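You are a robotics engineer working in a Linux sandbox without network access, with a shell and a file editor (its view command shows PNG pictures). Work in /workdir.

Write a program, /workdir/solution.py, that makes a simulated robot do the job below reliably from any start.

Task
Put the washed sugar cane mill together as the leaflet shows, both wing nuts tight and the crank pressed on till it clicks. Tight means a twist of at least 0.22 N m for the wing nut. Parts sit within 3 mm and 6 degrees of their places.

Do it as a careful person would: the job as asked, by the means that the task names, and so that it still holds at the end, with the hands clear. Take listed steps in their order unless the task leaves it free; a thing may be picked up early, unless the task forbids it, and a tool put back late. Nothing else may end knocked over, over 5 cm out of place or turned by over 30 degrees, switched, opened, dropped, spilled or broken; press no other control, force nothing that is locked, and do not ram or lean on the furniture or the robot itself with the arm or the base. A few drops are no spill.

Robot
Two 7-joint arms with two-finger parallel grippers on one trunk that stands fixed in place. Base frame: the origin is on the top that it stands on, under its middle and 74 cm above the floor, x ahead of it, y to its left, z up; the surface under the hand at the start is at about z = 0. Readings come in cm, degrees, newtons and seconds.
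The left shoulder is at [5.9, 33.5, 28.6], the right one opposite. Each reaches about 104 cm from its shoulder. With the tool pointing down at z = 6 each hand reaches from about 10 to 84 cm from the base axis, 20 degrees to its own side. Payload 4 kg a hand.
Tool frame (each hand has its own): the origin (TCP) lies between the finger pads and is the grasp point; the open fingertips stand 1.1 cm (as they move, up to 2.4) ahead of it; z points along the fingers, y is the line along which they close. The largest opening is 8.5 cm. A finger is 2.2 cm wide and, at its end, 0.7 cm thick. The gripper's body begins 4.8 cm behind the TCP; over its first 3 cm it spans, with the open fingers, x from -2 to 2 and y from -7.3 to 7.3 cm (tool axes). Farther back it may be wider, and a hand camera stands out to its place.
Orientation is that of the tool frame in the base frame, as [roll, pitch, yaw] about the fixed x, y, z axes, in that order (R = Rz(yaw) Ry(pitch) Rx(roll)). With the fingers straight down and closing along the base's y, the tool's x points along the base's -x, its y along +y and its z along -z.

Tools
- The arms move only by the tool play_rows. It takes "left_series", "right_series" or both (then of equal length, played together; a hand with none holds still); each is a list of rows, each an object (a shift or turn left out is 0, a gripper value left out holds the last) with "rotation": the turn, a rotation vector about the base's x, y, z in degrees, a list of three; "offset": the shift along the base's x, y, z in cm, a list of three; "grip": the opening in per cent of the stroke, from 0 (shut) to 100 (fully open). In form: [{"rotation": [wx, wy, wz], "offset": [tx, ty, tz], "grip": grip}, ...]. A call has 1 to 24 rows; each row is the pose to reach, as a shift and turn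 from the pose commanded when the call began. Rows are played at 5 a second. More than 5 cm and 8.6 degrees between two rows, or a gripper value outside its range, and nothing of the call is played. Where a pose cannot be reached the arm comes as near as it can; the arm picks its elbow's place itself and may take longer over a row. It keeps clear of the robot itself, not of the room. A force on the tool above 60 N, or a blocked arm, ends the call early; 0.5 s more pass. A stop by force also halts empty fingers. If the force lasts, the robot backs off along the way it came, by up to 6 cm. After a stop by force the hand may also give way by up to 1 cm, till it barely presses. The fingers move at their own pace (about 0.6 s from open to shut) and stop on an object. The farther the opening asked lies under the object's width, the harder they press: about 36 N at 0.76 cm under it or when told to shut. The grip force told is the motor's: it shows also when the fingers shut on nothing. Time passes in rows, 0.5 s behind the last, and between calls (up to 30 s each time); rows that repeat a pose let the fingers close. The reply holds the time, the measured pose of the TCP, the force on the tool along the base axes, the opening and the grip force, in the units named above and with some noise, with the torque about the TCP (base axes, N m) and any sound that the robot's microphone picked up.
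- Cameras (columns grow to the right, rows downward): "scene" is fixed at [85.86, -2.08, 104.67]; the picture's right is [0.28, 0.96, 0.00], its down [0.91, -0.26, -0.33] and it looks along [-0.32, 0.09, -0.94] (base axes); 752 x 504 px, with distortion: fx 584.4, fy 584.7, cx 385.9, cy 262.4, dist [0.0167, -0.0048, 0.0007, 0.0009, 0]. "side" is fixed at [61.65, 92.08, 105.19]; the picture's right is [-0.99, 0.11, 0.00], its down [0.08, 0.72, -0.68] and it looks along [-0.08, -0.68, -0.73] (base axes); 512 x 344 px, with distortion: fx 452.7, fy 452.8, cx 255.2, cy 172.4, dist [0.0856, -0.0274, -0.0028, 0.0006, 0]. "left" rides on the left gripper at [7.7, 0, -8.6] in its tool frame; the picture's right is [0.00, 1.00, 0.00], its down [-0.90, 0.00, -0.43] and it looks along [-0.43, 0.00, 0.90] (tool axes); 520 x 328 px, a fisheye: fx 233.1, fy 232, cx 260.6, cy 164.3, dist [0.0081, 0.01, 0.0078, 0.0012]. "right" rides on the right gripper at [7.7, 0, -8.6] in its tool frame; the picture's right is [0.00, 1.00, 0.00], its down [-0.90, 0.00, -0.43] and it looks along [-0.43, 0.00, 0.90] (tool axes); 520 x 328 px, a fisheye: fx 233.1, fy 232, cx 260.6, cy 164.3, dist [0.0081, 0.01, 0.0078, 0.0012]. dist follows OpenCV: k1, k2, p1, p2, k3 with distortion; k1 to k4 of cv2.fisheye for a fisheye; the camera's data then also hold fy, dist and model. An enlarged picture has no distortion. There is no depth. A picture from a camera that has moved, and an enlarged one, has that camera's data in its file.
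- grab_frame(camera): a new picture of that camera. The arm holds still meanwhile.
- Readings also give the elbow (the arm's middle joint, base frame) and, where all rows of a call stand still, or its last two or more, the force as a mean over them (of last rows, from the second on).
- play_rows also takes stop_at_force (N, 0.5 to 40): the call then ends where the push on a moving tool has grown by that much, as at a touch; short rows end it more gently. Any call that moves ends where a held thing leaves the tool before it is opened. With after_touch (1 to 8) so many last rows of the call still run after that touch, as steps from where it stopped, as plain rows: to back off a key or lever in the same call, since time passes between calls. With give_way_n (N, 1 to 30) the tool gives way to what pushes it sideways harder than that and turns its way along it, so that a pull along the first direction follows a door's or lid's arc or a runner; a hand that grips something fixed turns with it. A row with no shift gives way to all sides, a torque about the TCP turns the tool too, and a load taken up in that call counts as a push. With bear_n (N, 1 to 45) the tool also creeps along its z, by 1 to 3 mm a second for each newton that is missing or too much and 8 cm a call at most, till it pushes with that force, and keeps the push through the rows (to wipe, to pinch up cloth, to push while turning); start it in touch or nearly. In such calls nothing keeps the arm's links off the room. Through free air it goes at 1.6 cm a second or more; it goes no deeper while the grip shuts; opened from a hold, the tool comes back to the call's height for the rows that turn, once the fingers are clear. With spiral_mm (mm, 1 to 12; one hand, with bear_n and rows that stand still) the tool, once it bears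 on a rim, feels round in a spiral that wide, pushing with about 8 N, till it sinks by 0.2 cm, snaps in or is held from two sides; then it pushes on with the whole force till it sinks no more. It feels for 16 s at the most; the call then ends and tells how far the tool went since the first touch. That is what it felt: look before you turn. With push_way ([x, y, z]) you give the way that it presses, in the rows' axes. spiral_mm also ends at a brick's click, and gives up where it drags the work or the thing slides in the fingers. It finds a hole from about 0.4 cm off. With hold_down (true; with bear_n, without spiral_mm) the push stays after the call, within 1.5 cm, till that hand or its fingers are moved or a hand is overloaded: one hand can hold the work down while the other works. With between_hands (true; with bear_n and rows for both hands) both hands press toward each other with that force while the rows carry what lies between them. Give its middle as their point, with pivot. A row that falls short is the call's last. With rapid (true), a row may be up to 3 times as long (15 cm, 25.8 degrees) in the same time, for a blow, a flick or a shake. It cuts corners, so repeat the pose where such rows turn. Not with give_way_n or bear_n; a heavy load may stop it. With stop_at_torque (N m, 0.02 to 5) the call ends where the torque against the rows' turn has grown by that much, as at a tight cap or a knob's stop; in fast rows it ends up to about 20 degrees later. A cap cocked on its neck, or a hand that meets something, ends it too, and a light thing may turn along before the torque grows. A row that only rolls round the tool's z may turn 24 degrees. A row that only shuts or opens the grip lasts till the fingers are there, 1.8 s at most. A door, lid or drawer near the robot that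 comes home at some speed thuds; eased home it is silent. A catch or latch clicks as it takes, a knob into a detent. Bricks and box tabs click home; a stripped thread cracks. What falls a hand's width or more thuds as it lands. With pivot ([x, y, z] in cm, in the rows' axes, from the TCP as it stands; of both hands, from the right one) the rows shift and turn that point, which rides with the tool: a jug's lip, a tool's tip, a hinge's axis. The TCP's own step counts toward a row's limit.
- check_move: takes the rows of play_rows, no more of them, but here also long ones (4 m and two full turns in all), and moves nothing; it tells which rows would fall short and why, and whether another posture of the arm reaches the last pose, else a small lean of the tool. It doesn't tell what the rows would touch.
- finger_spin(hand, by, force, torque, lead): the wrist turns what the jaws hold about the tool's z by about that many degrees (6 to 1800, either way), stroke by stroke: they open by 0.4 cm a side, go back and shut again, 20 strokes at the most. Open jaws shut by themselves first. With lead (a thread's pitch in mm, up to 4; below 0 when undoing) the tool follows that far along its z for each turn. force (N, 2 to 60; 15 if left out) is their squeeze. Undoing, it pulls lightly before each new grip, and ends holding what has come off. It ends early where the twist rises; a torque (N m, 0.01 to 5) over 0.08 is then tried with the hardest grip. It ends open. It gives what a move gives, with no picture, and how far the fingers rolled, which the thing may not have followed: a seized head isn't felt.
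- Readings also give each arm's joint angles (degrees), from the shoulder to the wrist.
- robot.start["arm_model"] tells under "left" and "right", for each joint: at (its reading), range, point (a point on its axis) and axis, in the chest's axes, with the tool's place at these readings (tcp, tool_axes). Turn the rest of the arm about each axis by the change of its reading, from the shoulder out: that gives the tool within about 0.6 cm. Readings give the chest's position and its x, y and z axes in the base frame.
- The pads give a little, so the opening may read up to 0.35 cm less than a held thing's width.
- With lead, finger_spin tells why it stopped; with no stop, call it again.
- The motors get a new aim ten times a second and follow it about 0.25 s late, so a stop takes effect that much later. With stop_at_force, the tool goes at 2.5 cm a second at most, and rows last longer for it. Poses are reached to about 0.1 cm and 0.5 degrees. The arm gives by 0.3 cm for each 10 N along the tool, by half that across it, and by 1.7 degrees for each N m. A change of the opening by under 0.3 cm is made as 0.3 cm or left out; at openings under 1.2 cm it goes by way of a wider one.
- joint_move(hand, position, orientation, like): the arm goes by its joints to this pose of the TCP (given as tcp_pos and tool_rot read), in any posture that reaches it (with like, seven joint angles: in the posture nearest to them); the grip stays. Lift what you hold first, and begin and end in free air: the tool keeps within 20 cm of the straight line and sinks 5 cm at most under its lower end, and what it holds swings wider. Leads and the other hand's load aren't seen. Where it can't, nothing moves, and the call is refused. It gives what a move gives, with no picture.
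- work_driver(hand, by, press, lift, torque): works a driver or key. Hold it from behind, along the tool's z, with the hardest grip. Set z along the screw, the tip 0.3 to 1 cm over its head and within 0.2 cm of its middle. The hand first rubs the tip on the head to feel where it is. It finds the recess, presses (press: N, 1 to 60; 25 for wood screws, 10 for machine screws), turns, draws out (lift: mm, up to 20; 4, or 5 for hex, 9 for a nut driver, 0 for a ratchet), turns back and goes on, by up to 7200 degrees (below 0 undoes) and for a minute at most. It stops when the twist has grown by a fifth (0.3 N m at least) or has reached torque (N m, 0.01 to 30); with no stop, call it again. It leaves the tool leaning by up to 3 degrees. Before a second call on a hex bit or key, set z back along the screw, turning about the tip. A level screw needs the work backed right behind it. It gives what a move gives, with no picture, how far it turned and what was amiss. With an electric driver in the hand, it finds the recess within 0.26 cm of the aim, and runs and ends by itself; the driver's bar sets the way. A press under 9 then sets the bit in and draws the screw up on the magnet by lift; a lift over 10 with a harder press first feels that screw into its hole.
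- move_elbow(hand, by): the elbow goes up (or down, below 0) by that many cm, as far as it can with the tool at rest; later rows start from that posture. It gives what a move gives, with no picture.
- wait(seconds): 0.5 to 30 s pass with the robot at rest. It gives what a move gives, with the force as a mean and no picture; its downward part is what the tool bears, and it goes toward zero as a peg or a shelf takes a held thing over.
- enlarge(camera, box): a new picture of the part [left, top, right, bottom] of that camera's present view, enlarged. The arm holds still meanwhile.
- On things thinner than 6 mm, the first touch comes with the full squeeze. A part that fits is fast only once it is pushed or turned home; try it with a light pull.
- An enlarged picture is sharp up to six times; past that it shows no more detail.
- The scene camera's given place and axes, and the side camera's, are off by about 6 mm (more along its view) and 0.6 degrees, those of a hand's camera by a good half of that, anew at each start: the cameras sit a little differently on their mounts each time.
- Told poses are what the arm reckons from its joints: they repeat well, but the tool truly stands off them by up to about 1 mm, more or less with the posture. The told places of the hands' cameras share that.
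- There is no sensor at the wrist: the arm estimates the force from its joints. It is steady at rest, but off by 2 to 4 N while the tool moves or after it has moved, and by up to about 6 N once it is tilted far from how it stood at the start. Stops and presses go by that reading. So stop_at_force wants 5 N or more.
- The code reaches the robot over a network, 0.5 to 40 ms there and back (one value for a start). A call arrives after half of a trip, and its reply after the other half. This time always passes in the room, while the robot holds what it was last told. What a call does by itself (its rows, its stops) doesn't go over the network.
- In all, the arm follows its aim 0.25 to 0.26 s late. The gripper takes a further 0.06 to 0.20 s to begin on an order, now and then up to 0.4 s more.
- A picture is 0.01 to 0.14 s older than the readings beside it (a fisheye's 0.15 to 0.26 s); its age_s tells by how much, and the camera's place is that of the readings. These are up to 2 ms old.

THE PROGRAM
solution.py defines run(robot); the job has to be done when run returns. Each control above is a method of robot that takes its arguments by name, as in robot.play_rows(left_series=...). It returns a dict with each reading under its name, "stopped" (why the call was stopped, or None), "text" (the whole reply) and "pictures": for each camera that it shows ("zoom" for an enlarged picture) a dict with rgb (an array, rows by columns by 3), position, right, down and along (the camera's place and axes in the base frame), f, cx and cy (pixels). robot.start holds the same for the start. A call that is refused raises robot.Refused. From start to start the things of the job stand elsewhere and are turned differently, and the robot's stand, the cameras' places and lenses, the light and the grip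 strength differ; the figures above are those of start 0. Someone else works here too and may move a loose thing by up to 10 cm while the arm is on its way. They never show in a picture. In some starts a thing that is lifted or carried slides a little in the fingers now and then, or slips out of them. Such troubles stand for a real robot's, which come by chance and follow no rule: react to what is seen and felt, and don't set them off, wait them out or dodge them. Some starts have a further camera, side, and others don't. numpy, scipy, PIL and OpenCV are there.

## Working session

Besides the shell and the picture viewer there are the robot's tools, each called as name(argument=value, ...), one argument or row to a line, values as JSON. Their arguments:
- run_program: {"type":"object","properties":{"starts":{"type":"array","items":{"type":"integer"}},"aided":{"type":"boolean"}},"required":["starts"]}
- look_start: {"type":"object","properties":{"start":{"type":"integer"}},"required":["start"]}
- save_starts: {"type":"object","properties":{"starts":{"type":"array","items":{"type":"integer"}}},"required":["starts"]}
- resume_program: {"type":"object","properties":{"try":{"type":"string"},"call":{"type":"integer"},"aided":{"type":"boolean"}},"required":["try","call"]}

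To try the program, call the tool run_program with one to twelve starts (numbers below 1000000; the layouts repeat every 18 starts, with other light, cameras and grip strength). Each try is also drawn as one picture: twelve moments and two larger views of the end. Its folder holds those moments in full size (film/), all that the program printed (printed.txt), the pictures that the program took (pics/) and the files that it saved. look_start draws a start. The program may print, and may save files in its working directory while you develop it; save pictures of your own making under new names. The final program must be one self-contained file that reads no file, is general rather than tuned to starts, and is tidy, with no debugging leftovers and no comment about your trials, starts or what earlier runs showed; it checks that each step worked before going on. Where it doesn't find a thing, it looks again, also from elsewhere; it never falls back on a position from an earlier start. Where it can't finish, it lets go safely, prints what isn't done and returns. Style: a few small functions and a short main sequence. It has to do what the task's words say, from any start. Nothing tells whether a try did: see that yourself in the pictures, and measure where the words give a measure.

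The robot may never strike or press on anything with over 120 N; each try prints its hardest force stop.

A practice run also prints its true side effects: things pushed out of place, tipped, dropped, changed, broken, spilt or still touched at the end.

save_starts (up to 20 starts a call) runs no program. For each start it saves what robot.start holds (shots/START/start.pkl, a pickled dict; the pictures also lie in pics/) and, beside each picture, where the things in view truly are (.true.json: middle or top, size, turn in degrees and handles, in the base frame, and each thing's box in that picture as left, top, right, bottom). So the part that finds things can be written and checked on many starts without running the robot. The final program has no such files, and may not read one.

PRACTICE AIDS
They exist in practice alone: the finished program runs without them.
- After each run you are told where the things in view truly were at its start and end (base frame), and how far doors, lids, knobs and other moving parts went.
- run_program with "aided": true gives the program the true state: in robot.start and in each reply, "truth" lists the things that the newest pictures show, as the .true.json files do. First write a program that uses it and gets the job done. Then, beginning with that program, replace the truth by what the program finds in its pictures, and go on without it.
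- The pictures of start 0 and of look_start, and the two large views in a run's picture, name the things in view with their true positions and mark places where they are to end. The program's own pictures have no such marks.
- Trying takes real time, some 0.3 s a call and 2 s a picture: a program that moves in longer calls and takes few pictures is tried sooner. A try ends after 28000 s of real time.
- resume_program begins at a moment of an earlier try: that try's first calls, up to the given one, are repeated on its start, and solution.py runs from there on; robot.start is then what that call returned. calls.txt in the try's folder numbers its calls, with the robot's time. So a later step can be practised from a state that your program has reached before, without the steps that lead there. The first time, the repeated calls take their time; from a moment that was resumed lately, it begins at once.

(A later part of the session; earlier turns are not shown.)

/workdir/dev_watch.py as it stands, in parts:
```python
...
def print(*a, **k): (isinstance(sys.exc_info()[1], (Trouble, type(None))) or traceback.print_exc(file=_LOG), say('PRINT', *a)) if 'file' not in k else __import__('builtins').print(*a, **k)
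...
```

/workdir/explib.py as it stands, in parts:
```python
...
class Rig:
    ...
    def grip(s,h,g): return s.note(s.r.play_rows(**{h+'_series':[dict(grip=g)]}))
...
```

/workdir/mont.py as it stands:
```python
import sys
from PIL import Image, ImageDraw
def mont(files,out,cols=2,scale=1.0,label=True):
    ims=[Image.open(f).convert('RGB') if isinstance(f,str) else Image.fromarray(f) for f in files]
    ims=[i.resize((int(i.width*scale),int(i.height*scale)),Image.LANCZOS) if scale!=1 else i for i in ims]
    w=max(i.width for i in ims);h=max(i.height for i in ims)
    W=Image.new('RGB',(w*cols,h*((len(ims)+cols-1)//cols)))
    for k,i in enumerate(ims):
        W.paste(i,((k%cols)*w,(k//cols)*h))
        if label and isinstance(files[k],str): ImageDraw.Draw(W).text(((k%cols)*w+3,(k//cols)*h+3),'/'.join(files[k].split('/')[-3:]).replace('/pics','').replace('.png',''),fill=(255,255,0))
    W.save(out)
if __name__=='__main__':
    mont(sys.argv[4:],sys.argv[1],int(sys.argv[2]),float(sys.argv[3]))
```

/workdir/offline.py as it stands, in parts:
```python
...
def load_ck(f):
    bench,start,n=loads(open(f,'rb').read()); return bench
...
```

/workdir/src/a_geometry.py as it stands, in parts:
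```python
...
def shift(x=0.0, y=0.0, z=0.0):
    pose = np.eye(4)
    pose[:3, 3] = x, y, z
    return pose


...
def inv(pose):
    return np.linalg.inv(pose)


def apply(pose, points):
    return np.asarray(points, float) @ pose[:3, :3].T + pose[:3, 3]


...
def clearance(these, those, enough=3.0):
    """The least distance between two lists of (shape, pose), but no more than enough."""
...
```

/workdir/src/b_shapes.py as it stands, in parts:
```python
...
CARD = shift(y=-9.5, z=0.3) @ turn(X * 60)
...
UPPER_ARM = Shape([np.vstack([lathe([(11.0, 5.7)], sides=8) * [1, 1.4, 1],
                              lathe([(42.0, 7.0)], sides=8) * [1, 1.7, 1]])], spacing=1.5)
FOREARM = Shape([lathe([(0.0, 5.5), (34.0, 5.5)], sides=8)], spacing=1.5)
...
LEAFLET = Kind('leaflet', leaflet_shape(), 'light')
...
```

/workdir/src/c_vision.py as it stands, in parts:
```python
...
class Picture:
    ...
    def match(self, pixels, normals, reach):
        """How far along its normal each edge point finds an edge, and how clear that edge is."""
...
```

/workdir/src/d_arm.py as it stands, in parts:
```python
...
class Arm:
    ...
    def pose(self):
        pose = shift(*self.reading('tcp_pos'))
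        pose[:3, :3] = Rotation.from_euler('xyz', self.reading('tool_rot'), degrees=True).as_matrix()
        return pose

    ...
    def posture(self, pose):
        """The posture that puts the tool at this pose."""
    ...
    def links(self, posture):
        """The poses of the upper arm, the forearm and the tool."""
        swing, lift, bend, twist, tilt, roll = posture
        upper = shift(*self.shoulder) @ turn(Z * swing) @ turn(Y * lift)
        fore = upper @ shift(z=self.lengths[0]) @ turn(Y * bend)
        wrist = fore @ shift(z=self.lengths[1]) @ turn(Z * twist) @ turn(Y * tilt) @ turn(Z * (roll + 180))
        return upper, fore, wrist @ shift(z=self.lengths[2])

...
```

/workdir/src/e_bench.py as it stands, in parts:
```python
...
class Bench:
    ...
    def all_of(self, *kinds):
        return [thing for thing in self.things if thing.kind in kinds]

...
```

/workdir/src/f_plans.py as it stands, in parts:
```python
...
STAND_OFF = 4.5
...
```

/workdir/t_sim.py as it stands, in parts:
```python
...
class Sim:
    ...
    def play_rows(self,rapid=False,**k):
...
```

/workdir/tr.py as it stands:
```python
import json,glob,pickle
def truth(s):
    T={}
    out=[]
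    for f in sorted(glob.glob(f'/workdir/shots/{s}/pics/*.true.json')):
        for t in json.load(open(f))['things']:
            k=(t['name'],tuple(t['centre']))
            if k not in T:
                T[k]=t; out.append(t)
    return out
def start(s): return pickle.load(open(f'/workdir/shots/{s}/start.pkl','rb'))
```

View /workdir/runs/060_start161/film/03_187s.png

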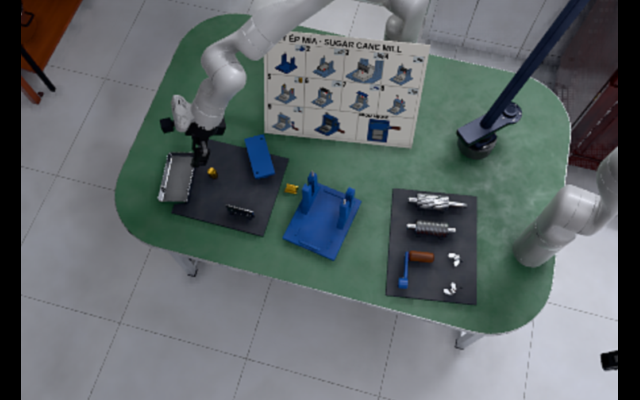

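```bash
cd /workdir && grep -n "pick \[" runs/024_start4/log.txt runs/037_start71/log.txt runs/037_start73/log.txt | cut -c1-260 | head -12; sed -n 30,52p runs/037_start71/log.txt | cut -c1-260; sed -n 30,44p runs/024_start4/log.txt | cut -c1-260; cat dev_watch.py | sed -n 60,130p
```

```text
runs/024_start4/log.txt:3:[508 12s] plan wing nut left grip 12 final False pick [-2.0, 45.0, 96.0, 0.0, 39.0, 83.0] put [15.0, 44.0, 99.0, 1.0, 36.0, 14.0] [52.5, 46.62, 0.76]
runs/024_start4/log.txt:9:[528 37s] plan wing nut left grip 3 final True pick [15.0, 45.0, 99.0, -1.0, 37.0, -73.0] put [-3.0, 65.0, 103.0, -91.0, 90.0, -12.0] [49.26, -2.04, 14.41]
runs/024_start4/log.txt:32:[651 224s] plan crank left grip 21 final False pick [15.0, 55.0, 94.0, -53.0, 58.0, -35.0] put [17.0, 52.0, 96.0, -66.0, 52.0, 125.0] [54.67, 21.29, 1.0]
runs/024_start4/log.txt:39:[671 242s] plan crank left grip 0 final True pick [-30.0, 42.0, 117.0, 83.0, 26.0, -138.0] put [-12.0, 38.0, 123.0, -98.0, 45.0, -24.0] [46.93, -0.25, 10.54]
runs/037_start71/log.txt:40:[71 277s] plan juice pan right grip 5 final True pick [9.0, 70.0, 35.0, -9.0, 64.0, 47.0] put [43.0, 56.0, 66.0, -14.0, 60.0, 104.0] [49.27, -1.1, 1.42]
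runs/037_start71/log.txt:54:[86 290s] plan juice pan right grip 5 final True pick [9.0, 69.0, 38.0, -9.0, 62.0, 47.0] put [43.0, 56.0, 66.0, -14.0, 60.0, 104.0] [49.27, -1.1, 1.42]
runs/037_start71/log.txt:73:[101 302s] plan juice pan right grip 9 final True pick [13.0, 65.0, 53.0, -23.0, 48.0, 61.0] put [49.0, 60.0, 63.0, -27.0, 66.0, 116.0] [49.27, -1.1, 1.42]
runs/037_start71/log.txt:122:[138 336s] plan sieve right grip 0 final True pick [18.0, 58.0, 57.0, 0.0, 64.0, 62.0] put [36.0, 49.0, 77.0, -0.0, 54.0, -90.0] [52.14, 0.89, 1.82]
runs/037_start71/log.txt:167:[174 369s] plan lower roller left grip 1 final True pick [-13.0, 35.0, 136.0, -50.0, 30.0, 73.0] put [-49.0, 44.0, 87.0, 16.0, 49.0, -6.0] [46.05, -3.48, 6.37]
runs/037_start71/log.txt:215:[212 412s] plan bearing block right grip 15 final False pick [8.0, 58.0, 75.0, 25.0, 69.0, 39.0] put [-39.0, 72.0, 67.0, 42.0, 89.0, -149.0] [53.0, -42.5, 1.6]
runs/037_start71/log.txt:244:[235 433s] plan bearing block right grip 0 final True pick [-11.0, 42.0, 99.0, -0.0, 39.0, -11.0] put [30.0, 34.0, 89.0, -0.0, 58.0, -6.0] [49.07, -7.68, 12.71]
runs/037_start71/log.txt:283:[265 460s] plan bearing block right grip 0 final True pick [5.0, 57.0, 61.0, -0.0, 61.0, 70.0] put [42.0, 34.0, 89.0, -0.0, 58.0, 6.0] [42.9, 0.67, 12.66]
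[66 159s] merit lower roller 1.93
[66 212s] sightings wing nut [(2.91, 0.85), (2.86, 0.82), (2.84, 0.81), (2.72, 0.81), (2.57, 0.72), (2.44, 0.7)] err [-0.02, 0.09, -0.04] yaw 7.2/7.0 tilt 90.2/90 (call 66)
[66 212s] merit wing nut 2.91
[66 258s] sightings wing nut [(2.86, 0.82), (2.84, 0.81), (2.72, 0.81), (2.57, 0.72), (2.44, 0.72), (2.41, 0.71)] err [0.0, 0.05, -0.04] yaw 85.9/86.0 tilt 90.2/90 (call 66)
[66 258s] merit wing nut 2.86
[66 265s] sightings sieve [(2.43, 0.81), (2.32, 0.78), (1.08, 0.43), (1.03, 0.48), (0.74, 0.29), (0.57, 0.25)] err [-0.02, 0.09, 0.0] yaw 135.1/135.0 tilt 0.0/0 (call 66)
[66 265s] final [('frame', 'err [-0.04, 0.06, 0.17] yaw 126.0/126.0 tilt 0.0/0 (call 66)'), ('leaflet', 'err [-0.05, 0.39, -0.16] yaw 143.3/143.0 tilt 0.0/0 (call 66)'), ('long board', 'err [-0.09, 0.1, -0.02] yaw 144.3/144.0 tilt 0.0/0 (call 60)'), ('wide boa
[66 265s] merit sieve 2.43
[66 265s] CHECKPOINT survey
[71 276s] sightings juice pan [(2.42, 0.61), (2.38, 0.6), (2.28, 0.58), (2.28, 0.58), (2.17, 0.52), (2.06, 0.51)] err [-0.02, -0.06, -0.33] yaw 145.7/146.0 tilt 1.8/7 (call 71)
[71 277s] plan juice pan right grip 5 final True pick [9.0, 70.0, 35.0, -9.0, 64.0, 47.0] put [43.0, 56.0, 66.0, -14.0, 60.0, 104.0] [49.27, -1.1, 1.42]
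[74 279s]     move_elbow right hand out of reach, approached as far as the arm can: row 1
[77 280s]    <genexpr> ['juice pan'] moved [-0.01, 0.05, 0.28, 4.0, 6.3, 0.2] share 0.75 fig 7 err [-0.03, -0.0, -0.05] yaw 145.9/146.0 tilt 6.4/7 (call 77)
[77 281s]    <genexpr> ['juice pan'] moved [-0.01, 0.05, 0.28, 4.0, 6.3, 0.2] share 0.75 fig 8 err [-0.03, -0.0, -0.05] yaw 145.9/146.0 tilt 6.4/7 (call 77)
[77 281s]    grasp ['juice pan'] moved [0.04, -0.02, 0.02, 0.5, 0.6, -0.2] share 0.82 fig 9 err [0.0, -0.02, -0.03] yaw 145.8/146.0 tilt 7.2/7 (call 77)
[79 282s]     play_rows the right upper arm leant on something, up to 40 N hardest press of base, trunk or arm so far: 40 N
[80 283s]     play_rows the right upper arm leant on something, up to 40 N hardest press of base, trunk or arm so far: 40 N
[81 283s]     play_rows right hand out of reach, approached as far as the arm can: row 1 (row 1: joint 4 at its end (1 is at the shoulder); short by 1.0 cm and 1.0 degrees) the right upper arm leant on something, up to 40 N hardest press of base, trunk or arm 
[81 283s] PRINT fit_part: something is in the way
[82 284s]     play_rows the right upper arm leant on something, up to 35 N hardest press of base, trunk or arm so far: 40 N
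[83 285s]     play_rows the right upper arm leant on something, up to 34 N hardest press of base, trunk or arm so far: 40 N
[84 285s]     play_rows hardest press of base, trunk or arm so far: 40 N
[85 286s]     wait hardest press of base, trunk or arm so far: 40 N
[646 218s] CHECKPOINT nuts
[651 223s] sightings crank [(3.29, 0.96), (3.29, 0.96), (3.28, 0.96), (1.13, 0.28), (1.11, 0.28), (0.99, 0.25)] err [-0.01, -0.02, 0.01] yaw 90.3/180.0 tilt 89.6/90 (call 651)
[651 224s] plan crank left grip 21 final False pick [15.0, 55.0, 94.0, -53.0, 58.0, -35.0] put [17.0, 52.0, 96.0, -66.0, 52.0, 125.0] [54.67, 21.29, 1.0]
[656 229s]    grasp ['crank'] moved [-0.02, -0.01, -0.03, -0.2, 0.4, -0.2] share 0.91 fig 15 err [-0.03, -0.02, -0.02] yaw 90.1/180.0 tilt 90.0/90 (call 656)
[659 231s]    shut to 2.59 [-1.1, -2.2, 2.8]
[660 232s] taken crank width 2.59 force 36.1 [-1.3, -1.9, -0.4] in hand [0.0, -0.0, -0.0, 0.0, 0.0, 0.0]
[664 238s]     play_rows stopped in row 6 (left hand): FORCE
[664 238s] let go at [26.76, -8.47, 1.03, -50.6, -68.2, -59.8] z 1.02 force [1.2, -2.4, 2.7]
[671 242s] sightings crank [(3.13, 0.88), (1.85, 0.51), (1.45, 0.3), (0.95, 0.2), (0.85, 0.19), (0.8, 0.21)] err [0.01, -0.05, 0.04] yaw 33.8/29.0 tilt 80.4/10 (call 671)
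[671 242s] plan crank left grip 0 final True pick [-30.0, 42.0, 117.0, 83.0, 26.0, -138.0] put [-12.0, 38.0, 123.0, -98.0, 45.0, -24.0] [46.93, -0.25, 10.54]
[676 247s]    grasp ['crank'] moved [0.01, 0.01, -0.04, -0.2, 0.4, -0.0] share 0.77 fig 17 err [0.03, -0.04, 0.0] yaw 33.2/29.0 tilt 80.0/10 (call 676)
[678 249s]     play_rows the left upper arm leant on something, up to 42 N hardest press of base, trunk or arm so far: 46 N
[679 250s]     play_rows the left upper arm leant on something, up to 42 N hardest press of base, trunk or arm so far: 46 N
Traceback (most recent call last):
  File "solution.py", line 1539, in run
watch('fit_part', lambda r, bench, thing: checkpoint(bench, thing.kind.name.split()[-1]))
watch('tighten', lambda r, bench, thing: checkpoint(bench, 'tight'))
watch('survey', lambda r, bench: checkpoint(bench, 'survey'))

watch('stand_up', lambda r, bench, arm, nut, *a: dev_state(arm, 'stood up'))
def dev_true(thing, where):
    names = [n for n in DEV['truth'] if thing.kind.name.split()[-1] in n and thing.kind.name.split()[0] in n]
    c = [v for n in names for v in DEV['truth'][n].values() if v[0] == DEV['n']]
    return min(c, key=lambda v: np.linalg.norm(where - v[1]['centre']))[1] if c else None
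def _heldwatch(f):
  def g(bench, arm, picture):
    thing, before = arm.held, arm.in_hand
    t = dev_true(thing, thing.kind.middle(arm.pose @ before))
    try: f(bench, arm, picture)
    finally:
        dev_save('held', [dev_overlay(picture, [(thing.shape, arm.pose @ arm.bias @ arm.in_hand, bench.placed())])])
        open(f"h{DEV['fig']:03d}.pkl", 'wb').write(dumps((picture, thing.kind, arm.pose, before, arm.width, bench.placed(), t, (), DEV.get('takes', 0))))
        d = inv(arm.pose)[:3, :3] @ (thing.kind.middle(arm.pose @ arm.in_hand) - t['centre']) if t else np.zeros(3)
        say('   held', thing.kind.name, 'moved', six(arm.in_hand @ inv(before))[3:], (thing.kind.middle(arm.in_hand) - thing.kind.middle(before)).round(2).tolist(), 'fig', DEV['fig'], 'toolerr', d.round(2).tolist(), 'bias', round(arm.bias[2, 3], 2), dev_truth(thing))
  return g
see_held, see_gripped = _heldwatch(see_held), _heldwatch(see_gripped)
def _track(name):
    for arm in (DEV['bench'].arms if 'bench' in DEV else []):
        key = 'track' + arm.side
        if not arm.held or arm.held.seat is not None: DEV.pop(key, 0); continue
        t = dev_true(arm.held, arm.held.kind.middle(arm.pose @ arm.in_hand))
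        if t:
            c = apply(inv(arm.pose), t['centre'])
            if key in DEV and np.linalg.norm(c - DEV[key]) > 0.2:
                say('SLIDE', arm.held.kind.name, (c - DEV[key]).round(2).tolist(), 'down in tool', (-arm.pose[2, :3]).round(1).tolist(), 'at', arm.pose[:3, 3].round().tolist(), t['yaw'], t['tilt'], sys._getframe(4).f_code.co_name); DEV[key] = c
            DEV.setdefault(key, c)
_call = Arm.call
def _c(self, control, **k):
    r = _call(self, control, **k); _track(control)
    e = dev_elbow(self)
    if e > 15 and control == 'play_rows' and DEV['n'] > 3: say('ELBOW', self.side, e, sys._getframe(4).f_code.co_name, self.posture(self.pose).round().tolist(), self.reading('elbow').round().tolist())
    return r
Arm.call = _c
watch('take', before=lambda *a: DEV.update(takes=DEV.get('takes', 0) + 1))

watch('hand_over', lambda r, bench, giver, pose, carry: say('PRINT handed over at', pose[:3, 3].round().tolist(), r.width, r.reading('wrist_force').tolist()))

watch('find_on_mill', lambda r, bench, thing: (say('PRINT on mill', thing.kind.name, bool(r), thing.seat is not None, dev_truth(thing)), r and dev_save('onmill', [dev_overlay(p, [(thing.shape, thing.pose, [])]) for p in r])))
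_twist = twist
def twist(arm):
    r = _twist(arm); say('      twist', round(float(r), 2), 'w', arm.width, 'grip', arm.reading('gripper_force')); return r
```

```bash
cd /workdir && cat offline.py; sed -n 1,12p src/b_shapes.py; grep -n "def leaflet_shape" -A10 src/b_shapes.py; sed -n 108,135p src/b_shapes.py; grep -n "def clearance" -B1 -A22 src/a_geometry.py; grep -n "^class Shape" -A45 src/a_geometry.py; sed -n 1,58p dev_watch.py | grep -n "def checkpoint\|def dumps\|def loads" -A8
```

```text
import os; os.environ["OPENBLAS_NUM_THREADS"]="1"; os.environ["OMP_NUM_THREADS"]="1"
import glob,pickle,json,sys,os
_main=__name__
__name__='offline'
exec('\n\n'.join(open(f).read() for f in sorted(glob.glob('/workdir/src/[a-z]_*.py')))+open('/workdir/dev_tail.py').read())
from mont import mont
import tr
class Mock:
    def __init__(self,s): self.start=tr.start(s%18)
def set_pose(arm,pose,width=None):
    arm.readings[arm.side+'_tcp_pos']=pose[:3,3].tolist(); arm.readings[arm.side+'_tool_rot']=Rotation.from_matrix(pose[:3,:3]).as_euler('xyz',degrees=True).tolist()
    if width is not None: arm.readings[arm.side+'_gripper_width']=width
def load_ck(f):
    bench,start,n=loads(open(f,'rb').read()); return bench
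def load_pic(f,arm=None,width=8.5,mount=np.eye(4)):
    d=json.load(open(f[:-4]+'.json')); d={k:np.array(v) if isinstance(v,list) else v for k,v in d.items()}; d['rgb']=cv2.imread(f)[...,::-1].copy()
    P=Picture(d,mount)
    if arm: P.screens=gripper(P.told@inv(arm.camera),width)[:1]
    return P
def show(pics,items,out='/tmp/a.png',cols=3,scale=1):
    mont([dev_overlay(p,[(s,q,[]) for s,q in items]) for p in pics],out,cols,scale)
# ---------------------------------------------------------------- the shapes of the things

SIDES = (-1, 1)
AXIS_Y = 3.77
PAN_Y = -0.25
POST_X = 5.21
STUDS = [(side * POST_X, AXIS_Y - side * 1.91) for side in SIDES]
BOARD_TOP = 0.8
CARD = shift(y=-9.5, z=0.3) @ turn(X * 60)


def frame_shape():
99:def leaflet_shape():
100-    card, foot = apply(CARD, box((-21, 21), (0, 30), (-0.3, 0))), box((-20, 20), (-9.2, 9.65), (0.0, 0.2))
101-    return Shape([card, foot], spacing=0.7)
102-
103-
104-# ---------------------------------------------------------------- the shapes of the robot
105-
106-WRIST = Shape([lathe([(-9.8, 3.75), (-12.0, 3.8), (-14.0, 4.6), (-36.0, 4.8)], sides=12),
107-               box((-5.5, -2.0), (-2, 2), (-11.7, -7.7)),
108-               prism([(6.3, -9.4), (9.0, -8.2), (10.1, -10.5), (7.3, -11.9), (3.5, -13.0), (3.5, -11.5)],
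109-                     1, (-1.4, 1.4)),
               prism([(6.3, -9.4), (9.0, -8.2), (10.1, -10.5), (7.3, -11.9), (3.5, -13.0), (3.5, -11.5)],
                     1, (-1.4, 1.4)),
               box((3.5, 8.3), (-4.6, 4.6), (-16.2, -13.9))], spacing=0.6)
# The upper arm's shape leaves out the shoulder, which stays put, and widens, since the elbow wanders aside.
UPPER_ARM = Shape([np.vstack([lathe([(11.0, 5.7)], sides=8) * [1, 1.4, 1],
                              lathe([(42.0, 7.0)], sides=8) * [1, 1.7, 1]])], spacing=1.5)
FOREARM = Shape([lathe([(0.0, 5.5), (34.0, 5.5)], sides=8)], spacing=1.5)
COLUMN = Shape([lathe([(0.0, 5.0), (16.0, 5.0), (28.0, 6.5), (33.0, 5.0)], sides=10)], spacing=1.5)
MAST = Shape([box((-12, 5), (-4.5, 4.5), (0, 12)), lathe([(0.0, 3.5), (90.0, 3.5)], sides=8)], spacing=1.5)


def fingertip(width):
    """How far the fingertips stand ahead of the TCP at this opening."""
    return np.sqrt(5.75 ** 2 - (width / 2 - 0.57) ** 2) - 3.3


@functools.lru_cache(None)
def fingers_shape(width):
    half, tip = width / 2, fingertip(width)
    knuckle = np.array([5.5 + 0.7 * width / 8.5, -6.4 - 2.4 * width / 8.5])

    def link(a, b, half_x):
        return prism([end + (y, z) for end in map(np.array, (a, b)) for y, z in rounded(0.6, 0.6, 0.55)[::2]], 0,
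                     (-half_x, half_x))

    finger = [box((-1.1, 1.1), (half, half + 0.7), (tip - 3.75, tip)),
              prism(np.add((half, tip), [(0.6, -0.4), (1.3, -1.5), (1.3, -4.2), (0.6, -4.2)]), 0, (-0.75, 0.75)),
              link((half + 0.65, tip - 4.3), (1.32, -7.75), 1.95),
212-
213:def clearance(these, those, enough=3.0):
214-    """The least distance between two lists of (shape, pose), but no more than enough."""
215-    least = enough
216-    for (a, pose_a), (b, pose_b) in itertools.product(these, those):
217-        if np.linalg.norm(apply(pose_a, a.centre) - apply(pose_b, b.centre)) < a.radius + b.radius + least:
218-            step = inv(pose_b) @ pose_a
219-            for one, other, place in ((a, b, step), (b, a, inv(step))):
220-                points = apply(place, one.skin)
221-                beyond = np.maximum(other.low - points, points - other.high).max(1)
222-                near = beyond < least
223-                least = np.maximum(other.distance(points[near]), beyond[near]).min(initial=least)
224-    return least
225-
226-
227-def lowest(shape, pose):
228-    return apply(pose, shape.corners)[:, 2].min()
229-
230-
231-def grounded(shape, pose):
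232-    """The pose, raised or lowered so that the shape touches the table."""
233-    return shift(z=-lowest(shape, pose)) @ pose
134:class Shape:
135-    """A union of convex solids, with points strewn along its edges.
136-
137-    Of a smooth solid only the outline counts as an edge. Marks are lines drawn on the
138-    surface, as (points, normal); they count only when seen from the front.
139-    """
140-
141-    def __init__(self, sharp=(), smooth=(), marks=(), spacing=0.2):
142-        self.solids = [np.asarray(s, float) for s in (*sharp, *smooth)]
143-        self.planes, rows = [], []
144-        for index, corners in enumerate(self.solids):
145-            hull = ConvexHull(corners)
146-            self.planes.append(np.unique(hull.equations.round(6), axis=0))
147-            for face, side in np.argwhere(hull.neighbors > np.arange(len(hull.neighbors))[:, None]):
148-                n1, n2 = hull.equations[[face, hull.neighbors[face, side]], :3]
149-                if n1 @ n2 < 0.9999:
150-                    a, b = corners[np.delete(hull.simplices[face], side)]
151-                    rows += self._strew(a, b, n1, n2, index < len(sharp) and n1 @ n2 < 0.6, spacing)
152-        rows = np.array(rows)
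153-        self.all_planes = np.vstack(self.planes)
154-        self.first_plane = np.cumsum([0] + [len(p) for p in self.planes[:-1]])
155-        point, n1, n2 = rows[:, :3], rows[:, 6:9], rows[:, 9:12]
156-        rows = rows[(self.distance(point + 0.02 * n1 - 0.004 * n2) > 0)
157-                    & (self.distance(point + 0.02 * n2 - 0.004 * n1) > 0)]
158-        drawn = [row for line, normal in marks for a, b in zip(line, line[1:])
159-                 for row in self._strew(np.array(a, float), np.array(b, float), normal, normal, MARK, spacing)]
160-        self.edges = np.vstack([rows, *drawn])
161-        self.corners = np.vstack(self.solids)
162-        self.corners = self.corners[ConvexHull(self.corners).vertices]
163-        self.skin = np.vstack([self.edges[:, :3], self.corners])
164-        self.skin = self.skin[np.unique((self.skin / min(spacing, 0.3)).round(), axis=0, return_index=True)[1]]
165-        self.skin = np.vstack([self.skin, self.corners])
166-        self.low, self.high = self.corners.min(0), self.corners.max(0)
167-        self.centre = (self.low + self.high) / 2
168-        self.radius = np.linalg.norm(self.corners - self.centre, axis=1).max()
169-
170-    @staticmethod
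171-    def _strew(a, b, n1, n2, crease, spacing):
172-        length = np.linalg.norm(b - a)
173-        count = max(1, round(length / spacing))
174-        return [np.r_[a + (b - a) * (k + 0.5) / count, (b - a) / length, n1, n2, crease, length / count / spacing]
175-                for k in range(count)]
176-
177-    def distance(self, points):
178-        """A lower bound of each point's distance from the shape; below 0 inside."""
179-        heights = points @ self.all_planes[:, :3].T + self.all_planes[:, 3]
```

```bash
cd /workdir && cat > /tmp/lean.py <<'E'
exec(open('/workdir/offline.py').read())
b=load_ck('/workdir/runs/060_start161/ck_0073_survey.pkl')
arm=b.right
leaf=b.all_of(LEAFLET)[0]
print('leaflet',leaf.pose[:3,3].round(2), np.degrees(np.arctan2(leaf.pose[1,0],leaf.pose[0,0])))
print(apply(leaf.pose@CARD,[(-21,30,0),(21,30,0)]).round(1), arm.shoulder, arm.lengths)
for p in ([10,73,29,-9,69,47],[9,70,35,-9,64,47],[9,69,38,-9,62,47],[13,65,52,-23,48,62],[10,68,40,-9,60,47],[10,66,44,-9,60,47]):
    up,fo,tool=arm.links(np.array(p,float))
    for name,t in (('at',tool),('back',tool@shift(z=-STAND_OFF))):
        up,fo,_=arm.links(arm.posture(t))
        edge=apply(leaf.pose@CARD,[(x,30,0) for x in np.linspace(-21,21,200)])
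        loc=apply(inv(up),edge); k=np.hypot(loc[:,0],loc[:,1]).argmin()
        print(p,name,arm.posture(t).round()[:3],'upper',round(clearance([(UPPER_ARM,up)],[(leaf.shape,leaf.pose)],9),2),'fore',round(clearance([(FOREARM,fo)],[(leaf.shape,leaf.pose)],9),2),'axis dist',np.hypot(*loc[k,:2]).round(2),loc[k].round(1))
E
python3 /tmp/lean.py; python3 - <<'E'
import pickle,glob
f=sorted(glob.glob('/workdir/shots/17/start.pkl'))
s=pickle.load(open(f[0],'rb'))
print(s['arm_model']['right'])
E
grep -h "pick \[" runs/05[5-9]_*/log.txt runs/060_*/log.txt 2>/dev/null| sed 's/.*plan //' | awk -F'pick \\[' '{split($2,a,","); if (a[2]>63) print $0}' | cut -c1-150 | sort | uniq | head -40
```

```text
leaflet [ 28.45 -27.98   0.  ] 141.9750165142068
[[ 41.6 -45.3  26.3]
 [  8.5 -19.4  26.3]] [  5.99 -33.01  28.58] [42.08422745 31.4464529  30.95000646]
[10, 73, 29, -9, 69, 47] at [10. 73. 29.] upper 0.9 fore 9.0 axis dist 6.8 [ 6.6  1.7 13.7]
[10, 73, 29, -9, 69, 47] back [11. 69. 30.] upper 1.88 fore 9.0 axis dist 7.68 [ 7.3  2.3 12.5]
[9, 70, 35, -9, 64, 47] at [ 9. 70. 35.] upper 1.71 fore 9.0 axis dist 7.53 [ 7.2  2.3 13. ]
[9, 70, 35, -9, 64, 47] back [10. 66. 37.] upper 2.52 fore 9.0 axis dist 8.39 [ 7.9  2.9 11.8]
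[9, 69, 38, -9, 62, 47] at [ 9. 69. 38.] upper 1.95 fore 9.0 axis dist 7.75 [ 7.4  2.4 12.8]
[9, 69, 38, -9, 62, 47] back [10. 65. 40.] upper 2.68 fore 9.0 axis dist 8.58 [ 8.   3.1 11.5]
[13, 65, 52, -23, 48, 62] at [13. 65. 52.] upper 2.56 fore 9.0 axis dist 8.29 [ 7.8  2.7 11.4]
[13, 65, 52, -23, 48, 62] back [14. 60. 55.] upper 3.26 fore 9.0 axis dist 9.11 [ 8.5  3.3 10.1]
[10, 68, 40, -9, 60, 47] at [10. 68. 40.] upper 2.11 fore 9.0 axis dist 7.89 [ 7.5  2.5 12.4]
[10, 68, 40, -9, 60, 47] back [11. 64. 42.] upper 2.81 fore 9.0 axis dist 8.72 [ 8.1  3.1 11.2]
[10, 66, 44, -9, 60, 47] at [10. 66. 44.] upper 2.46 fore 9.0 axis dist 8.29 [ 7.8  2.8 11.9]
[10, 66, 44, -9, 60, 47] back [11. 62. 45.] upper 3.04 fore 9.0 axis dist 9.01 [ 8.3  3.4 10.7]
{'at': [0.84, 19.54, -37.68, 79.83, 11.73, 84.54, 141.98], 'range': [[-175.0, 175.0], [-126.0, 126.0], [-175.0, 175.0], [2.0, 145.0], [-175.0, 175.0], [-117.0, 117.0], [-175.0, 175.0]], 'point': [[6.0, -33.0, -12.83], [6.01, -33.54, 0.0], [13.05, -34.07, 19.83], [19.71, -33.47, 39.79], [35.69, -20.19, 37.95], [43.99, -13.68, 36.96], [43.97, -13.63, 20.21]], 'axis': [[0.0, 0.0, 1.0], [-0.0146, 0.9999, 0.0], [-0.3344, -0.0049, -0.9424], [-0.5875, 0.783, 0.2044], [-0.7844, -0.6131, 0.0942], [-0.6157, 0.788, 0.0021], [0.0005, -0.0023, 1.0]], 'slides': [False, False, False, False, False, False, False], 'tcp': [43.96, -13.6, 6.01], 'tool_axes': [[-1.0, 0.0003, 0.0005], [0.0003, 1.0, 0.0023], [-0.0005, 0.0023, -1.0]]}
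bearing block right grip 0 final True pick [11.0, 68.0, 38.0, 0.0, 75.0, 58.0] put [46.0, 33.0, 90.0, 0.0, 57.0, 19.0] [40.37, 2.29, 12.66]
bearing block right grip 0 final True pick [13.0, 64.0, 46.0, 0.0, 70.0, 16.0] put [28.0, 34.0, 88.0, 0.0, 58.0, -46.0] [50.4, -9.78, 12.66]
bearing block right grip 0 final True pick [13.0, 64.0, 46.0, 0.0, 70.0, 16.0] put [37.0, 26.0, 102.0, 0.0, 51.0, -37.0] [40.33, -6.79, 12.64]
bearing block right grip 0 final True pick [14.0, 68.0, 37.0, -0.0, 75.0, 57.0] put [29.0, 38.0, 81.0, 0.0, 61.0, -34.0] [52.56, -7.0, 12.66]
bearing block right grip 12 final False pick [37.0, 72.0, 49.0, -34.0, 90.0, 137.0] put [64.0, 59.0, 83.0, -18.0, 80.0, -16.0] [30.0, -6.5, 1.6]
bearing block right grip 2 final False pick [13.0, 71.0, 30.0, -0.0, 79.0, 68.0] put [-8.0, 42.0, 99.0, 0.0, 39.0, -8.0] [53.5, -39.5, 1.6]
bearing block right grip 2 final False pick [13.0, 71.0, 30.0, -0.0, 79.0, 68.0] put [8.0, 58.0, 61.0, 0.0, 61.0, 8.0] [68.5, -24.5, 2.39]
juice pan right grip 0 final True pick [3.0, 70.0, 33.0, -0.0, 76.0, 26.0] put [34.0, 51.0, 77.0, -0.0, 52.0, -75.0] [46.75, -3.29, 1.4]
juice pan right grip 1 final True pick [11.0, 72.0, 30.0, 1.0, 78.0, -29.0] put [35.0, 52.0, 74.0, -0.0, 54.0, 89.0] [47.99, -3.82, 1.41]
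juice pan right grip 1 final True pick [3.0, 68.0, 39.0, 2.0, 72.0, 16.0] put [38.0, 53.0, 72.0, -0.0, 55.0, 66.0] [49.34, -3.23, 1.4]
juice pan right grip 1 final True pick [3.0, 68.0, 40.0, 2.0, 71.0, 16.0] put [38.0, 53.0, 72.0, -0.0, 55.0, 66.0] [49.33, -3.2, 1.41]
juice pan right grip 1 final True pick [6.0, 70.0, 35.0, 3.0, 77.0, -46.0] put [39.0, 55.0, 68.0, -0.0, 57.0, 66.0] [49.68, -1.04, 1.41]
juice pan right grip 5 final True pick [10.0, 73.0, 29.0, -9.0, 69.0, 47.0] put [43.0, 56.0, 66.0, -14.0, 60.0, 104.0] [49.37, -1.13, 1.4]
juice pan right grip 9 final True pick [12.0, 64.0, 52.0, -19.0, 48.0, 58.0] put [49.0, 60.0, 62.0, -27.0, 67.0, 116.0] [49.38, -1.05, 1.41]
juice pan right grip 9 final True pick [13.0, 65.0, 52.0, -23.0, 48.0, 62.0] put [49.0, 60.0, 63.0, -27.0, 66.0, 116.0] [49.37, -1.13, 1.4]
sieve left grip 12 final False pick [-27.0, 73.0, 31.0, -15.0, 77.0, -84.0] put [-57.0, 42.0, 108.0, 16.0, 41.0, 5.0] [35.5, 7.1, 0.15]
sieve right grip 10 final True pick [21.0, 64.0, 52.0, -0.0, 64.0, -39.0] put [3.0, 49.0, 56.0, 41.0, 76.0, -97.0] [68.0, -10.0, 22.0]
wing nut left grip 12 final False pick [-40.0, 73.0, 37.0, -19.0, 44.0, -142.0] put [-7.0, 73.0, 65.0, -32.0, 95.0, 156.0] [43.47, 11.56, 0.76]
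wing nut left grip 12 final False pick [-47.0, 76.0, 29.0, -2.0, 46.0, 3.0] put [-24.0, 76.0, 51.0, -69.0, 63.0, 101.0] [60.06, -21.03, 1.56]
wing nut left grip 12 final False pick [20.0, 65.0, 57.0, -26.0, 76.0, -49.0] put [8.0, 60.0, 64.0, 11.0, 75.0, -47.0] [56.0, 45.38, 0.76]
wing nut right grip 0 final True pick [70.0, 70.0, 34.0, -0.0, 77.0, 82.0] put [45.0, 33.0, 84.0, -0.0, 63.0, -2.0] [42.13, 3.17, 14.42]
wing nut right grip 2 final False pick [69.0, 67.0, 42.0, -0.0, 71.0, -148.0] put [12.0, 49.0, 86.0, 0.0, 46.0, 12.0] [59.0, -23.12, 1.55]
wing nut right grip 3 final False pick [71.0, 65.0, 47.0, 1.0, 67.0, 29.0] put [50.0, 52.0, 80.0, -0.0, 48.0, 80.0] [42.56, 11.47, 0.76]
wing nut right grip 3 final False pick [72.0, 65.0, 47.0, -1.0, 68.0, 27.0] put [50.0, 53.0, 78.0, 0.0, 49.0, 110.0] [43.47, 11.56, 0.76]
wing nut right grip 3 final False pick [72.0, 65.0, 48.0, -0.0, 67.0, 26.0] put [50.0, 52.0, 80.0, -0.0, 48.0, 80.0] [42.56, 11.47, 0.76]
wing nut right grip 4 final False pick [70.0, 68.0, 42.0, 6.0, 80.0, 28.0] put [56.0, 55.0, 75.0, -13.0, 56.0, -57.0] [43.47, 10.06, 0.76]
wing nut right grip 4 final False pick [72.0, 68.0, 41.0, 4.0, 82.0, 16.0] put [57.0, 60.0, 62.0, -12.0, 64.0, -57.0] [44.97, 14.56, 0.76]
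wing nut right grip 5 final False pick [72.0, 67.0, 47.0, 9.0, 58.0, -43.0] put [57.0, 56.0, 72.0, -15.0, 52.0, 96.0] [45.06, 14.47, 0.76]
wing nut right grip 5 final False pick [73.0, 67.0, 47.0, 9.0, 57.0, -42.0] put [57.0, 56.0, 72.0, -15.0, 52.0, 96.0] [45.06, 14.47, 0.76]
wing nut right grip 5 final False pick [74.0, 64.0, 54.0, 10.0, 54.0, -48.0] put [55.0, 55.0, 74.0, -13.0, 57.0, 123.0] [43.97, 10.06, 0.76]
wing nut right grip 6 final False pick [72.0, 67.0, 46.0, 13.0, 64.0, -75.0] put [14.0, 45.0, 98.0, -7.0, 26.0, 20.0] [60.0, -22.12, 1.56]
```

```bash
cd /workdir && cat > /tmp/lean2.py <<'E'
exec(open('/workdir/offline.py').read())
import re
rows=[]
for d in sorted(glob.glob('/workdir/runs/0[3-6]*_start*')):
    ck=glob.glob(d+'/ck_*_survey.pkl')
    if not ck or not os.path.exists(d+'/log.txt'): continue
    try: b=load_ck(ck[0])
    except Exception as e: continue
    leaf=b.all_of(LEAFLET)
    if not leaf: continue
    leaf=leaf[0]
    L=open(d+'/log.txt').read().split('\n')
    leant=[int(re.match(r'\[(\d+)',l).group(1)) for l in L if 'leant' in l]
    for l in L:
        m=re.match(r'\[(\d+).*plan (.*) (left|right) grip.*pick (\[.*?\]) put (\[.*?\])',l)
        if not m: continue
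        arm=getattr(b,m.group(3)); n=int(m.group(1))
        for w,p in (('pick',eval(m.group(4))),('put',eval(m.group(5)))):
            if not np.isfinite(p).all(): continue
            up,fo,tool=arm.links(np.array(p,float))
            c=clearance([(UPPER_ARM,up)],[(LEAFLET.shape,leaf.pose)],9)
            if c<3.6:
                edge=apply(leaf.pose@CARD,[(x,30,0) for x in np.linspace(-21,21,200)])
                loc=apply(inv(up),edge); k=np.hypot(loc[:,0],loc[:,1]).argmin()
                s=int(d.split('start')[1])
                rows.append((round(c,2),d[14:],s%18,n,m.group(2),m.group(3),w,[int(x) for x in p[:3]],loc[k].round(1).tolist(),'LEANT' if any(n<k<n+14 for k in leant) else ''))
for r in sorted(rows): print(*r)
E
python3 /tmp/lean2.py | head -70
```

```text
-1.72 037_start71 17 366 wing nut right put [42, 86, 32] [3.1, 0.1, 12.0] 
-1.72 037_start71 17 401 wing nut right put [42, 86, 32] [3.1, 0.1, 12.0] 
-1.72 037_start71 17 436 wing nut right put [42, 86, 32] [3.1, 0.1, 12.0] 
-1.72 037_start71 17 469 wing nut right put [42, 86, 32] [3.1, 0.1, 12.0] 
-1.72 037_start71 17 501 wing nut right put [42, 86, 32] [3.1, 0.1, 12.0] 
0.52 058_start136 10 246 bearing block right pick [37, 72, 49] [6.5, 0.2, 12.5] 
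0.53 051_start132 6 328 wing nut right pick [72, 74, 29] [6.4, -1.2, 14.0] 
0.57 040_start78 6 352 wing nut right pick [72, 74, 29] [6.4, -1.2, 14.1] 
0.9 037_start71 17 366 wing nut right pick [69, 68, 41] [6.7, -0.8, 10.5] 
0.9 037_start71 17 469 wing nut right pick [69, 68, 41] [6.7, -0.8, 10.5] 
0.9 060_start161 17 90 juice pan right pick [10, 73, 29] [6.6, 1.7, 13.7] LEANT
0.95 034_start59 5 468 wing nut right pick [65, 70, 43] [6.6, 1.6, 11.4] 
0.95 039_start67 13 84 wing nut right pick [70, 69, 41] [6.8, -1.0, 11.2] 
1.08 037_start71 17 401 wing nut right pick [69, 67, 42] [6.9, -0.8, 10.4] 
1.08 037_start71 17 436 wing nut right pick [69, 67, 43] [6.9, -0.8, 10.4] 
1.08 037_start71 17 501 wing nut right pick [69, 67, 43] [6.9, -0.8, 10.4] 
1.09 030_start42 6 643 crank right pick [82, 74, 45] [6.8, -1.8, 15.4] 
1.09 030_start42 6 658 crank right pick [82, 74, 45] [6.8, -1.8, 15.4] 
1.09 030_start42 6 673 crank right pick [82, 74, 45] [6.8, -1.8, 15.4] 
1.09 030_start42 6 688 crank right pick [82, 74, 45] [6.8, -1.8, 15.4] 
1.09 030_start42 6 703 crank right pick [82, 74, 45] [6.8, -1.8, 15.4] 
1.11 058_start136 10 105 juice pan right pick [11, 72, 30] [7.0, 1.3, 14.1] 
1.12 051_start125 17 376 wing nut right pick [69, 67, 42] [6.6, -0.8, 9.6] 
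1.12 051_start132 6 355 wing nut right put [-15, 76, 54] [6.9, 2.2, 18.0] 
1.16 049_start121 13 353 wing nut right pick [70, 68, 42] [7.0, -1.0, 11.2] 
1.22 051_start121 13 341 wing nut right pick [71, 68, 41] [7.0, -1.2, 11.3] 
1.24 052_start121 13 337 wing nut right pick [71, 68, 42] [7.0, -1.2, 11.3] 
1.27 030_start42 6 207 bearing block right pick [14, 69, 35] [7.1, 1.1, 12.2] 
1.31 051_start132 6 223 bearing block right pick [14, 69, 35] [7.2, 1.1, 12.3] 
1.35 032_start60 6 170 bearing block right pick [14, 69, 35] [7.2, 1.1, 12.3] 
1.36 030_start45 9 518 wing nut right pick [71, 68, 42] [7.1, -1.3, 11.5] 
1.37 040_start85 13 377 wing nut right pick [70, 68, 42] [7.2, -1.2, 11.7] 
1.39 040_start78 6 210 bearing block right pick [14, 69, 35] [7.2, 1.2, 12.4] 
1.41 058_start139 13 359 wing nut right pick [70, 68, 42] [7.2, -1.2, 11.7] 
1.43 034_start57 3 120 juice pan right pick [10, 72, 30] [7.3, 1.3, 15.1] 
1.56 030_start45 9 478 wing nut right pick [71, 67, 43] [7.3, -1.3, 11.4] 
1.56 032_start64 10 513 wing nut right pick [78, 71, 35] [7.3, -1.7, 14.3] 
1.58 037_start67 13 81 juice pan right pick [3, 71, 32] [7.1, 2.3, 13.5] 
1.6 052_start125 17 140 sieve right pick [21, 65, 41] [7.1, 1.8, 9.8] 
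1.67 030_start39 3 632 crank right put [38, 68, 71] [7.7, 0.0, 12.9] 
1.67 030_start39 3 647 crank right put [38, 68, 71] [7.7, 0.0, 12.9] 
1.67 030_start39 3 662 crank right put [38, 68, 71] [7.7, 0.0, 12.9] 
1.67 030_start39 3 677 crank right put [38, 68, 71] [7.7, 0.0, 12.9] 
1.67 030_start39 3 692 crank right put [38, 68, 71] [7.7, 0.0, 12.9] 
1.68 040_start81 9 592 wing nut right pick [71, 66, 46] [7.4, -1.5, 11.0] 
1.69 037_start71 17 71 juice pan right pick [9, 70, 35] [7.1, 2.4, 12.8] LEANT
1.72 037_start73 1 501 wing nut left put [-16, 69, 81] [6.6, -4.2, 10.7] LEANT
1.74 058_start143 17 403 wing nut right put [-4, 72, 68] [7.3, 3.5, 15.0] 
1.76 030_start47 11 713 crank right pick [76, 71, 42] [7.6, -1.6, 15.1] 
1.76 051_start126 0 225 bearing block right pick [13, 71, 30] [7.7, 1.4, 15.4] 
1.76 058_start137 11 625 wing nut right put [-13, 76, 55] [7.6, 2.5, 20.9] 
1.76 058_start141 15 661 wing nut right put [101, 178, 0] [-7.6, -13.8, 2.6] 
1.78 037_start72 0 211 bearing block right pick [13, 71, 30] [7.8, 1.4, 15.5] 
1.81 031_start54 0 212 bearing block right pick [13, 71, 30] [7.8, 1.3, 15.6] 
1.81 034_start54 0 380 bearing block right pick [13, 71, 30] [7.8, 1.3, 15.6] 
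1.83 039_start72 0 162 wing nut right put [7, 72, 49] [7.7, 1.6, 16.4] 
1.83 040_start85 13 98 juice pan right pick [3, 71, 32] [7.3, 2.4, 14.3] 
1.84 058_start141 15 644 wing nut right put [100, 178, 0] [-7.8, -13.7, 2.6] 
1.85 034_start58 4 549 crank right pick [62, 65, 68] [5.7, -4.5, 6.9] 
1.85 058_start144 0 271 bearing block right pick [13, 71, 30] [7.8, 1.4, 15.7] 
1.85 060_start161 17 477 wing nut right put [-3, 72, 67] [7.4, 3.2, 15.3] 
1.87 033_start63 9 110 wing nut right pick [71, 66, 45] [7.5, -1.6, 11.3] 
1.87 034_start63 9 774 wing nut right pick [71, 66, 46] [7.6, -1.5, 11.4] 
1.87 049_start121 13 97 juice pan right pick [3, 70, 33] [7.3, 2.6, 13.4] 
1.87 058_start136 10 435 wing nut right put [-13, 75, 54] [7.5, 2.9, 19.2] 
1.87 058_start136 10 624 wing nut right put [-13, 75, 55] [7.5, 2.9, 19.2] 
1.89 051_start121 13 83 juice pan right pick [3, 70, 33] [7.3, 2.6, 13.4] 
1.9 031_start49 13 72 juice pan right pick [3, 70, 33] [7.4, 2.4, 13.5] 
1.91 037_start71 17 86 juice pan right pick [9, 69, 38] [7.3, 2.5, 12.5] LEANT
1.91 052_start121 13 82 juice pan right pick [3, 70, 33] [7.4, 2.5, 13.6] Traceback (most recent call last):
  File "/tmp/lean2.py", line 27, in <module>
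    for r in sorted(rows): print(*r)
                           ~~~~~^^^^
BrokenPipeError: [Errno 32] Broken pipe
```

```bash
cd /workdir && cat > solution.py <<'E'
import numpy as np
from scipy.spatial.transform import Rotation as R
def show(tag,r):
    print(tag, r['right_tcp_pos'], r['right_joint angles'], r['right_elbow'], r.get('stopped'), [l for l in r['text'].split('\n') if 'leant' in l or 'reach' in l] if 'text' in r else '')
def run(robot):
    s=robot.start; show('start',s)
    z=R.from_euler('xyz',s['right_tool_rot'],degrees=True).as_matrix()[:,2]
    def go(d):
        return robot.play_rows(right_series=[{'offset':(z*d*k/2).tolist()} for k in (1,2)])
    for k in range(3): show('down',go(1.5))
    for k in range(3): show('up',go(-1.5))
    show('elbow',robot.move_elbow(hand='right',by=40))
    for k in range(3): show('down',go(1.5))
    for k in range(3): show('up',go(-1.5))
E
```

```text
(no output)
```

resume_program(
  try="060_start161",
  call=96,
)

```text
start 161: the program ran to its end; ended at 190 s after 13 calls; force stops 0; side effects: none; picture: runs/061_start161/film.png
truly, at the start (base frame, cm): blue mill frame middle [49.1, -1.3, 7.6], turned 126.0 degrees; juice pan middle [77.4, -31.1, 1.8], turned 146.0 degrees; sieve plate middle [67.2, -13.4, 2.9], turned 135.0 degrees; grooved lower roller middle [26.0, 15.6, 2.8], turned -127.0 degrees; fluted drive roller middle [20.5, 10.4, 2.8], turned -126.0 degrees; brass bearing block middle [68.7, -27.4, 2.4], turned -155.0 degrees; brass bearing block middle [52.0, -13.2, 0.9], turned 175.0 degrees; blue top plate middle [55.2, -25.7, 1.6], turned -103.0 degrees; wing nut middle [24.9, 25.4, 1.6], turned 86.0 degrees; wing nut middle [30.5, 31.5, 1.6], turned 7.0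 degrees; mill crank middle [35.4, 23.1, 2.1], turned -126.0 degrees; cane mill leaflet middle [27.6, -27.9, 13.3], turned 143.0 degrees; wide dark parts board middle [65.8, -22.6, 0.9], turned 135.0 degrees; long dark parts board middle [27.3, 19.0, 0.8], turned 144.0 degrees
truly, at the end (base frame, cm): blue mill frame middle [49.1, -1.3, 7.6], turned 126.0 degrees; juice pan middle [77.4, -31.1, 1.8], turned 146.0 degrees; sieve plate middle [67.2, -13.4, 2.9], turned 135.0 degrees; grooved lower roller middle [26.0, 15.6, 2.8], turned -127.0 degrees; fluted drive roller middle [20.5, 10.4, 2.8], turned -126.0 degrees; brass bearing block middle [68.7, -27.4, 2.4], turned -155.0 degrees; brass bearing block middle [52.0, -13.2, 0.9], turned 175.0 degrees; blue top plate middle [55.2, -25.7, 1.6], turned -103.0 degrees; wing nut middle [24.9, 25.4, 1.6], turned 86.0 degrees; wing nut middle [30.5, 31.5, 1.6], turned 7.0 degrees; mill crank middle [35.4, 23.1, 2.1], turned -126.0 degrees; wide dark parts board middle [65.8, -22.6, 0.9], turned 135.0 degrees
start [81.02, -24.89, 8.83] [7.8, 80.0, 12.7, 2.6, -9.1, 92.2, -41.7] [47.2, -27.89, 35.71] None []
down [81.14, -24.89, 7.42] [8.3, 79.0, 12.6, 7.9, -8.9, 88.0, -41.2] [46.99, -27.62, 36.51] None []
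down [81.28, -25.02, 5.88] [8.3, 79.8, 12.6, 8.8, -8.8, 86.3, -41.1] [47.09, -27.61, 35.9] None []
down [81.46, -25.08, 4.51] [8.2, 81.0, 12.5, 8.6, -8.9, 85.3, -41.1] [47.19, -27.6, 35.0] None ['the right upper arm leant on something, up to 13 N']
up [81.3, -24.92, 5.89] [8.3, 79.9, 12.5, 8.7, -8.8, 86.4, -41.2] [47.11, -27.6, 35.92] None ['the right upper arm leant on something, up to 12 N']
up [81.16, -24.96, 7.34] [8.2, 79.0, 12.5, 7.9, -8.7, 87.9, -41.2] [46.98, -27.6, 36.49] None []
up [81.04, -24.84, 8.92] [8.2, 78.7, 12.5, 5.8, -8.7, 90.3, -41.4] [46.92, -27.71, 36.69] None []
elbow [81.03, -24.84, 8.87] [8.2, 78.7, 12.5, 5.7, -8.7, 90.3, -41.4] [47.02, -27.71, 36.69] None ['right hand out of reach, approached as far as the arm can: row 1']
down [81.17, -24.93, 7.41] [8.2, 79.3, 12.4, 7.2, -8.7, 88.4, -41.3] [46.99, -27.7, 36.3] None []
down [81.3, -25.0, 5.89] [8.3, 79.8, 12.3, 8.8, -8.6, 86.3, -41.1] [47.1, -27.6, 35.9] None []
down [81.48, -25.07, 4.59] [8.2, 81.0, 12.3, 8.4, -8.7, 85.4, -41.2] [47.19, -27.61, 35.01] None ['the right upper arm leant on something, up to 13 N']
up [81.29, -24.9, 5.87] [8.3, 79.9, 12.3, 8.7, -8.6, 86.4, -41.2] [47.1, -27.6, 35.81] None ['the right upper arm leant on something, up to 14 N']
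up [81.17, -24.93, 7.49] [8.2, 79.2, 12.3, 7.1, -8.6, 88.4, -41.3] [47.0, -27.68, 36.31] None []
up [81.02, -24.82, 8.85] [8.0, 79.6, 11.9, 3.7, -8.2, 91.5, -41.6] [47.11, -27.8, 36.12] None []
```

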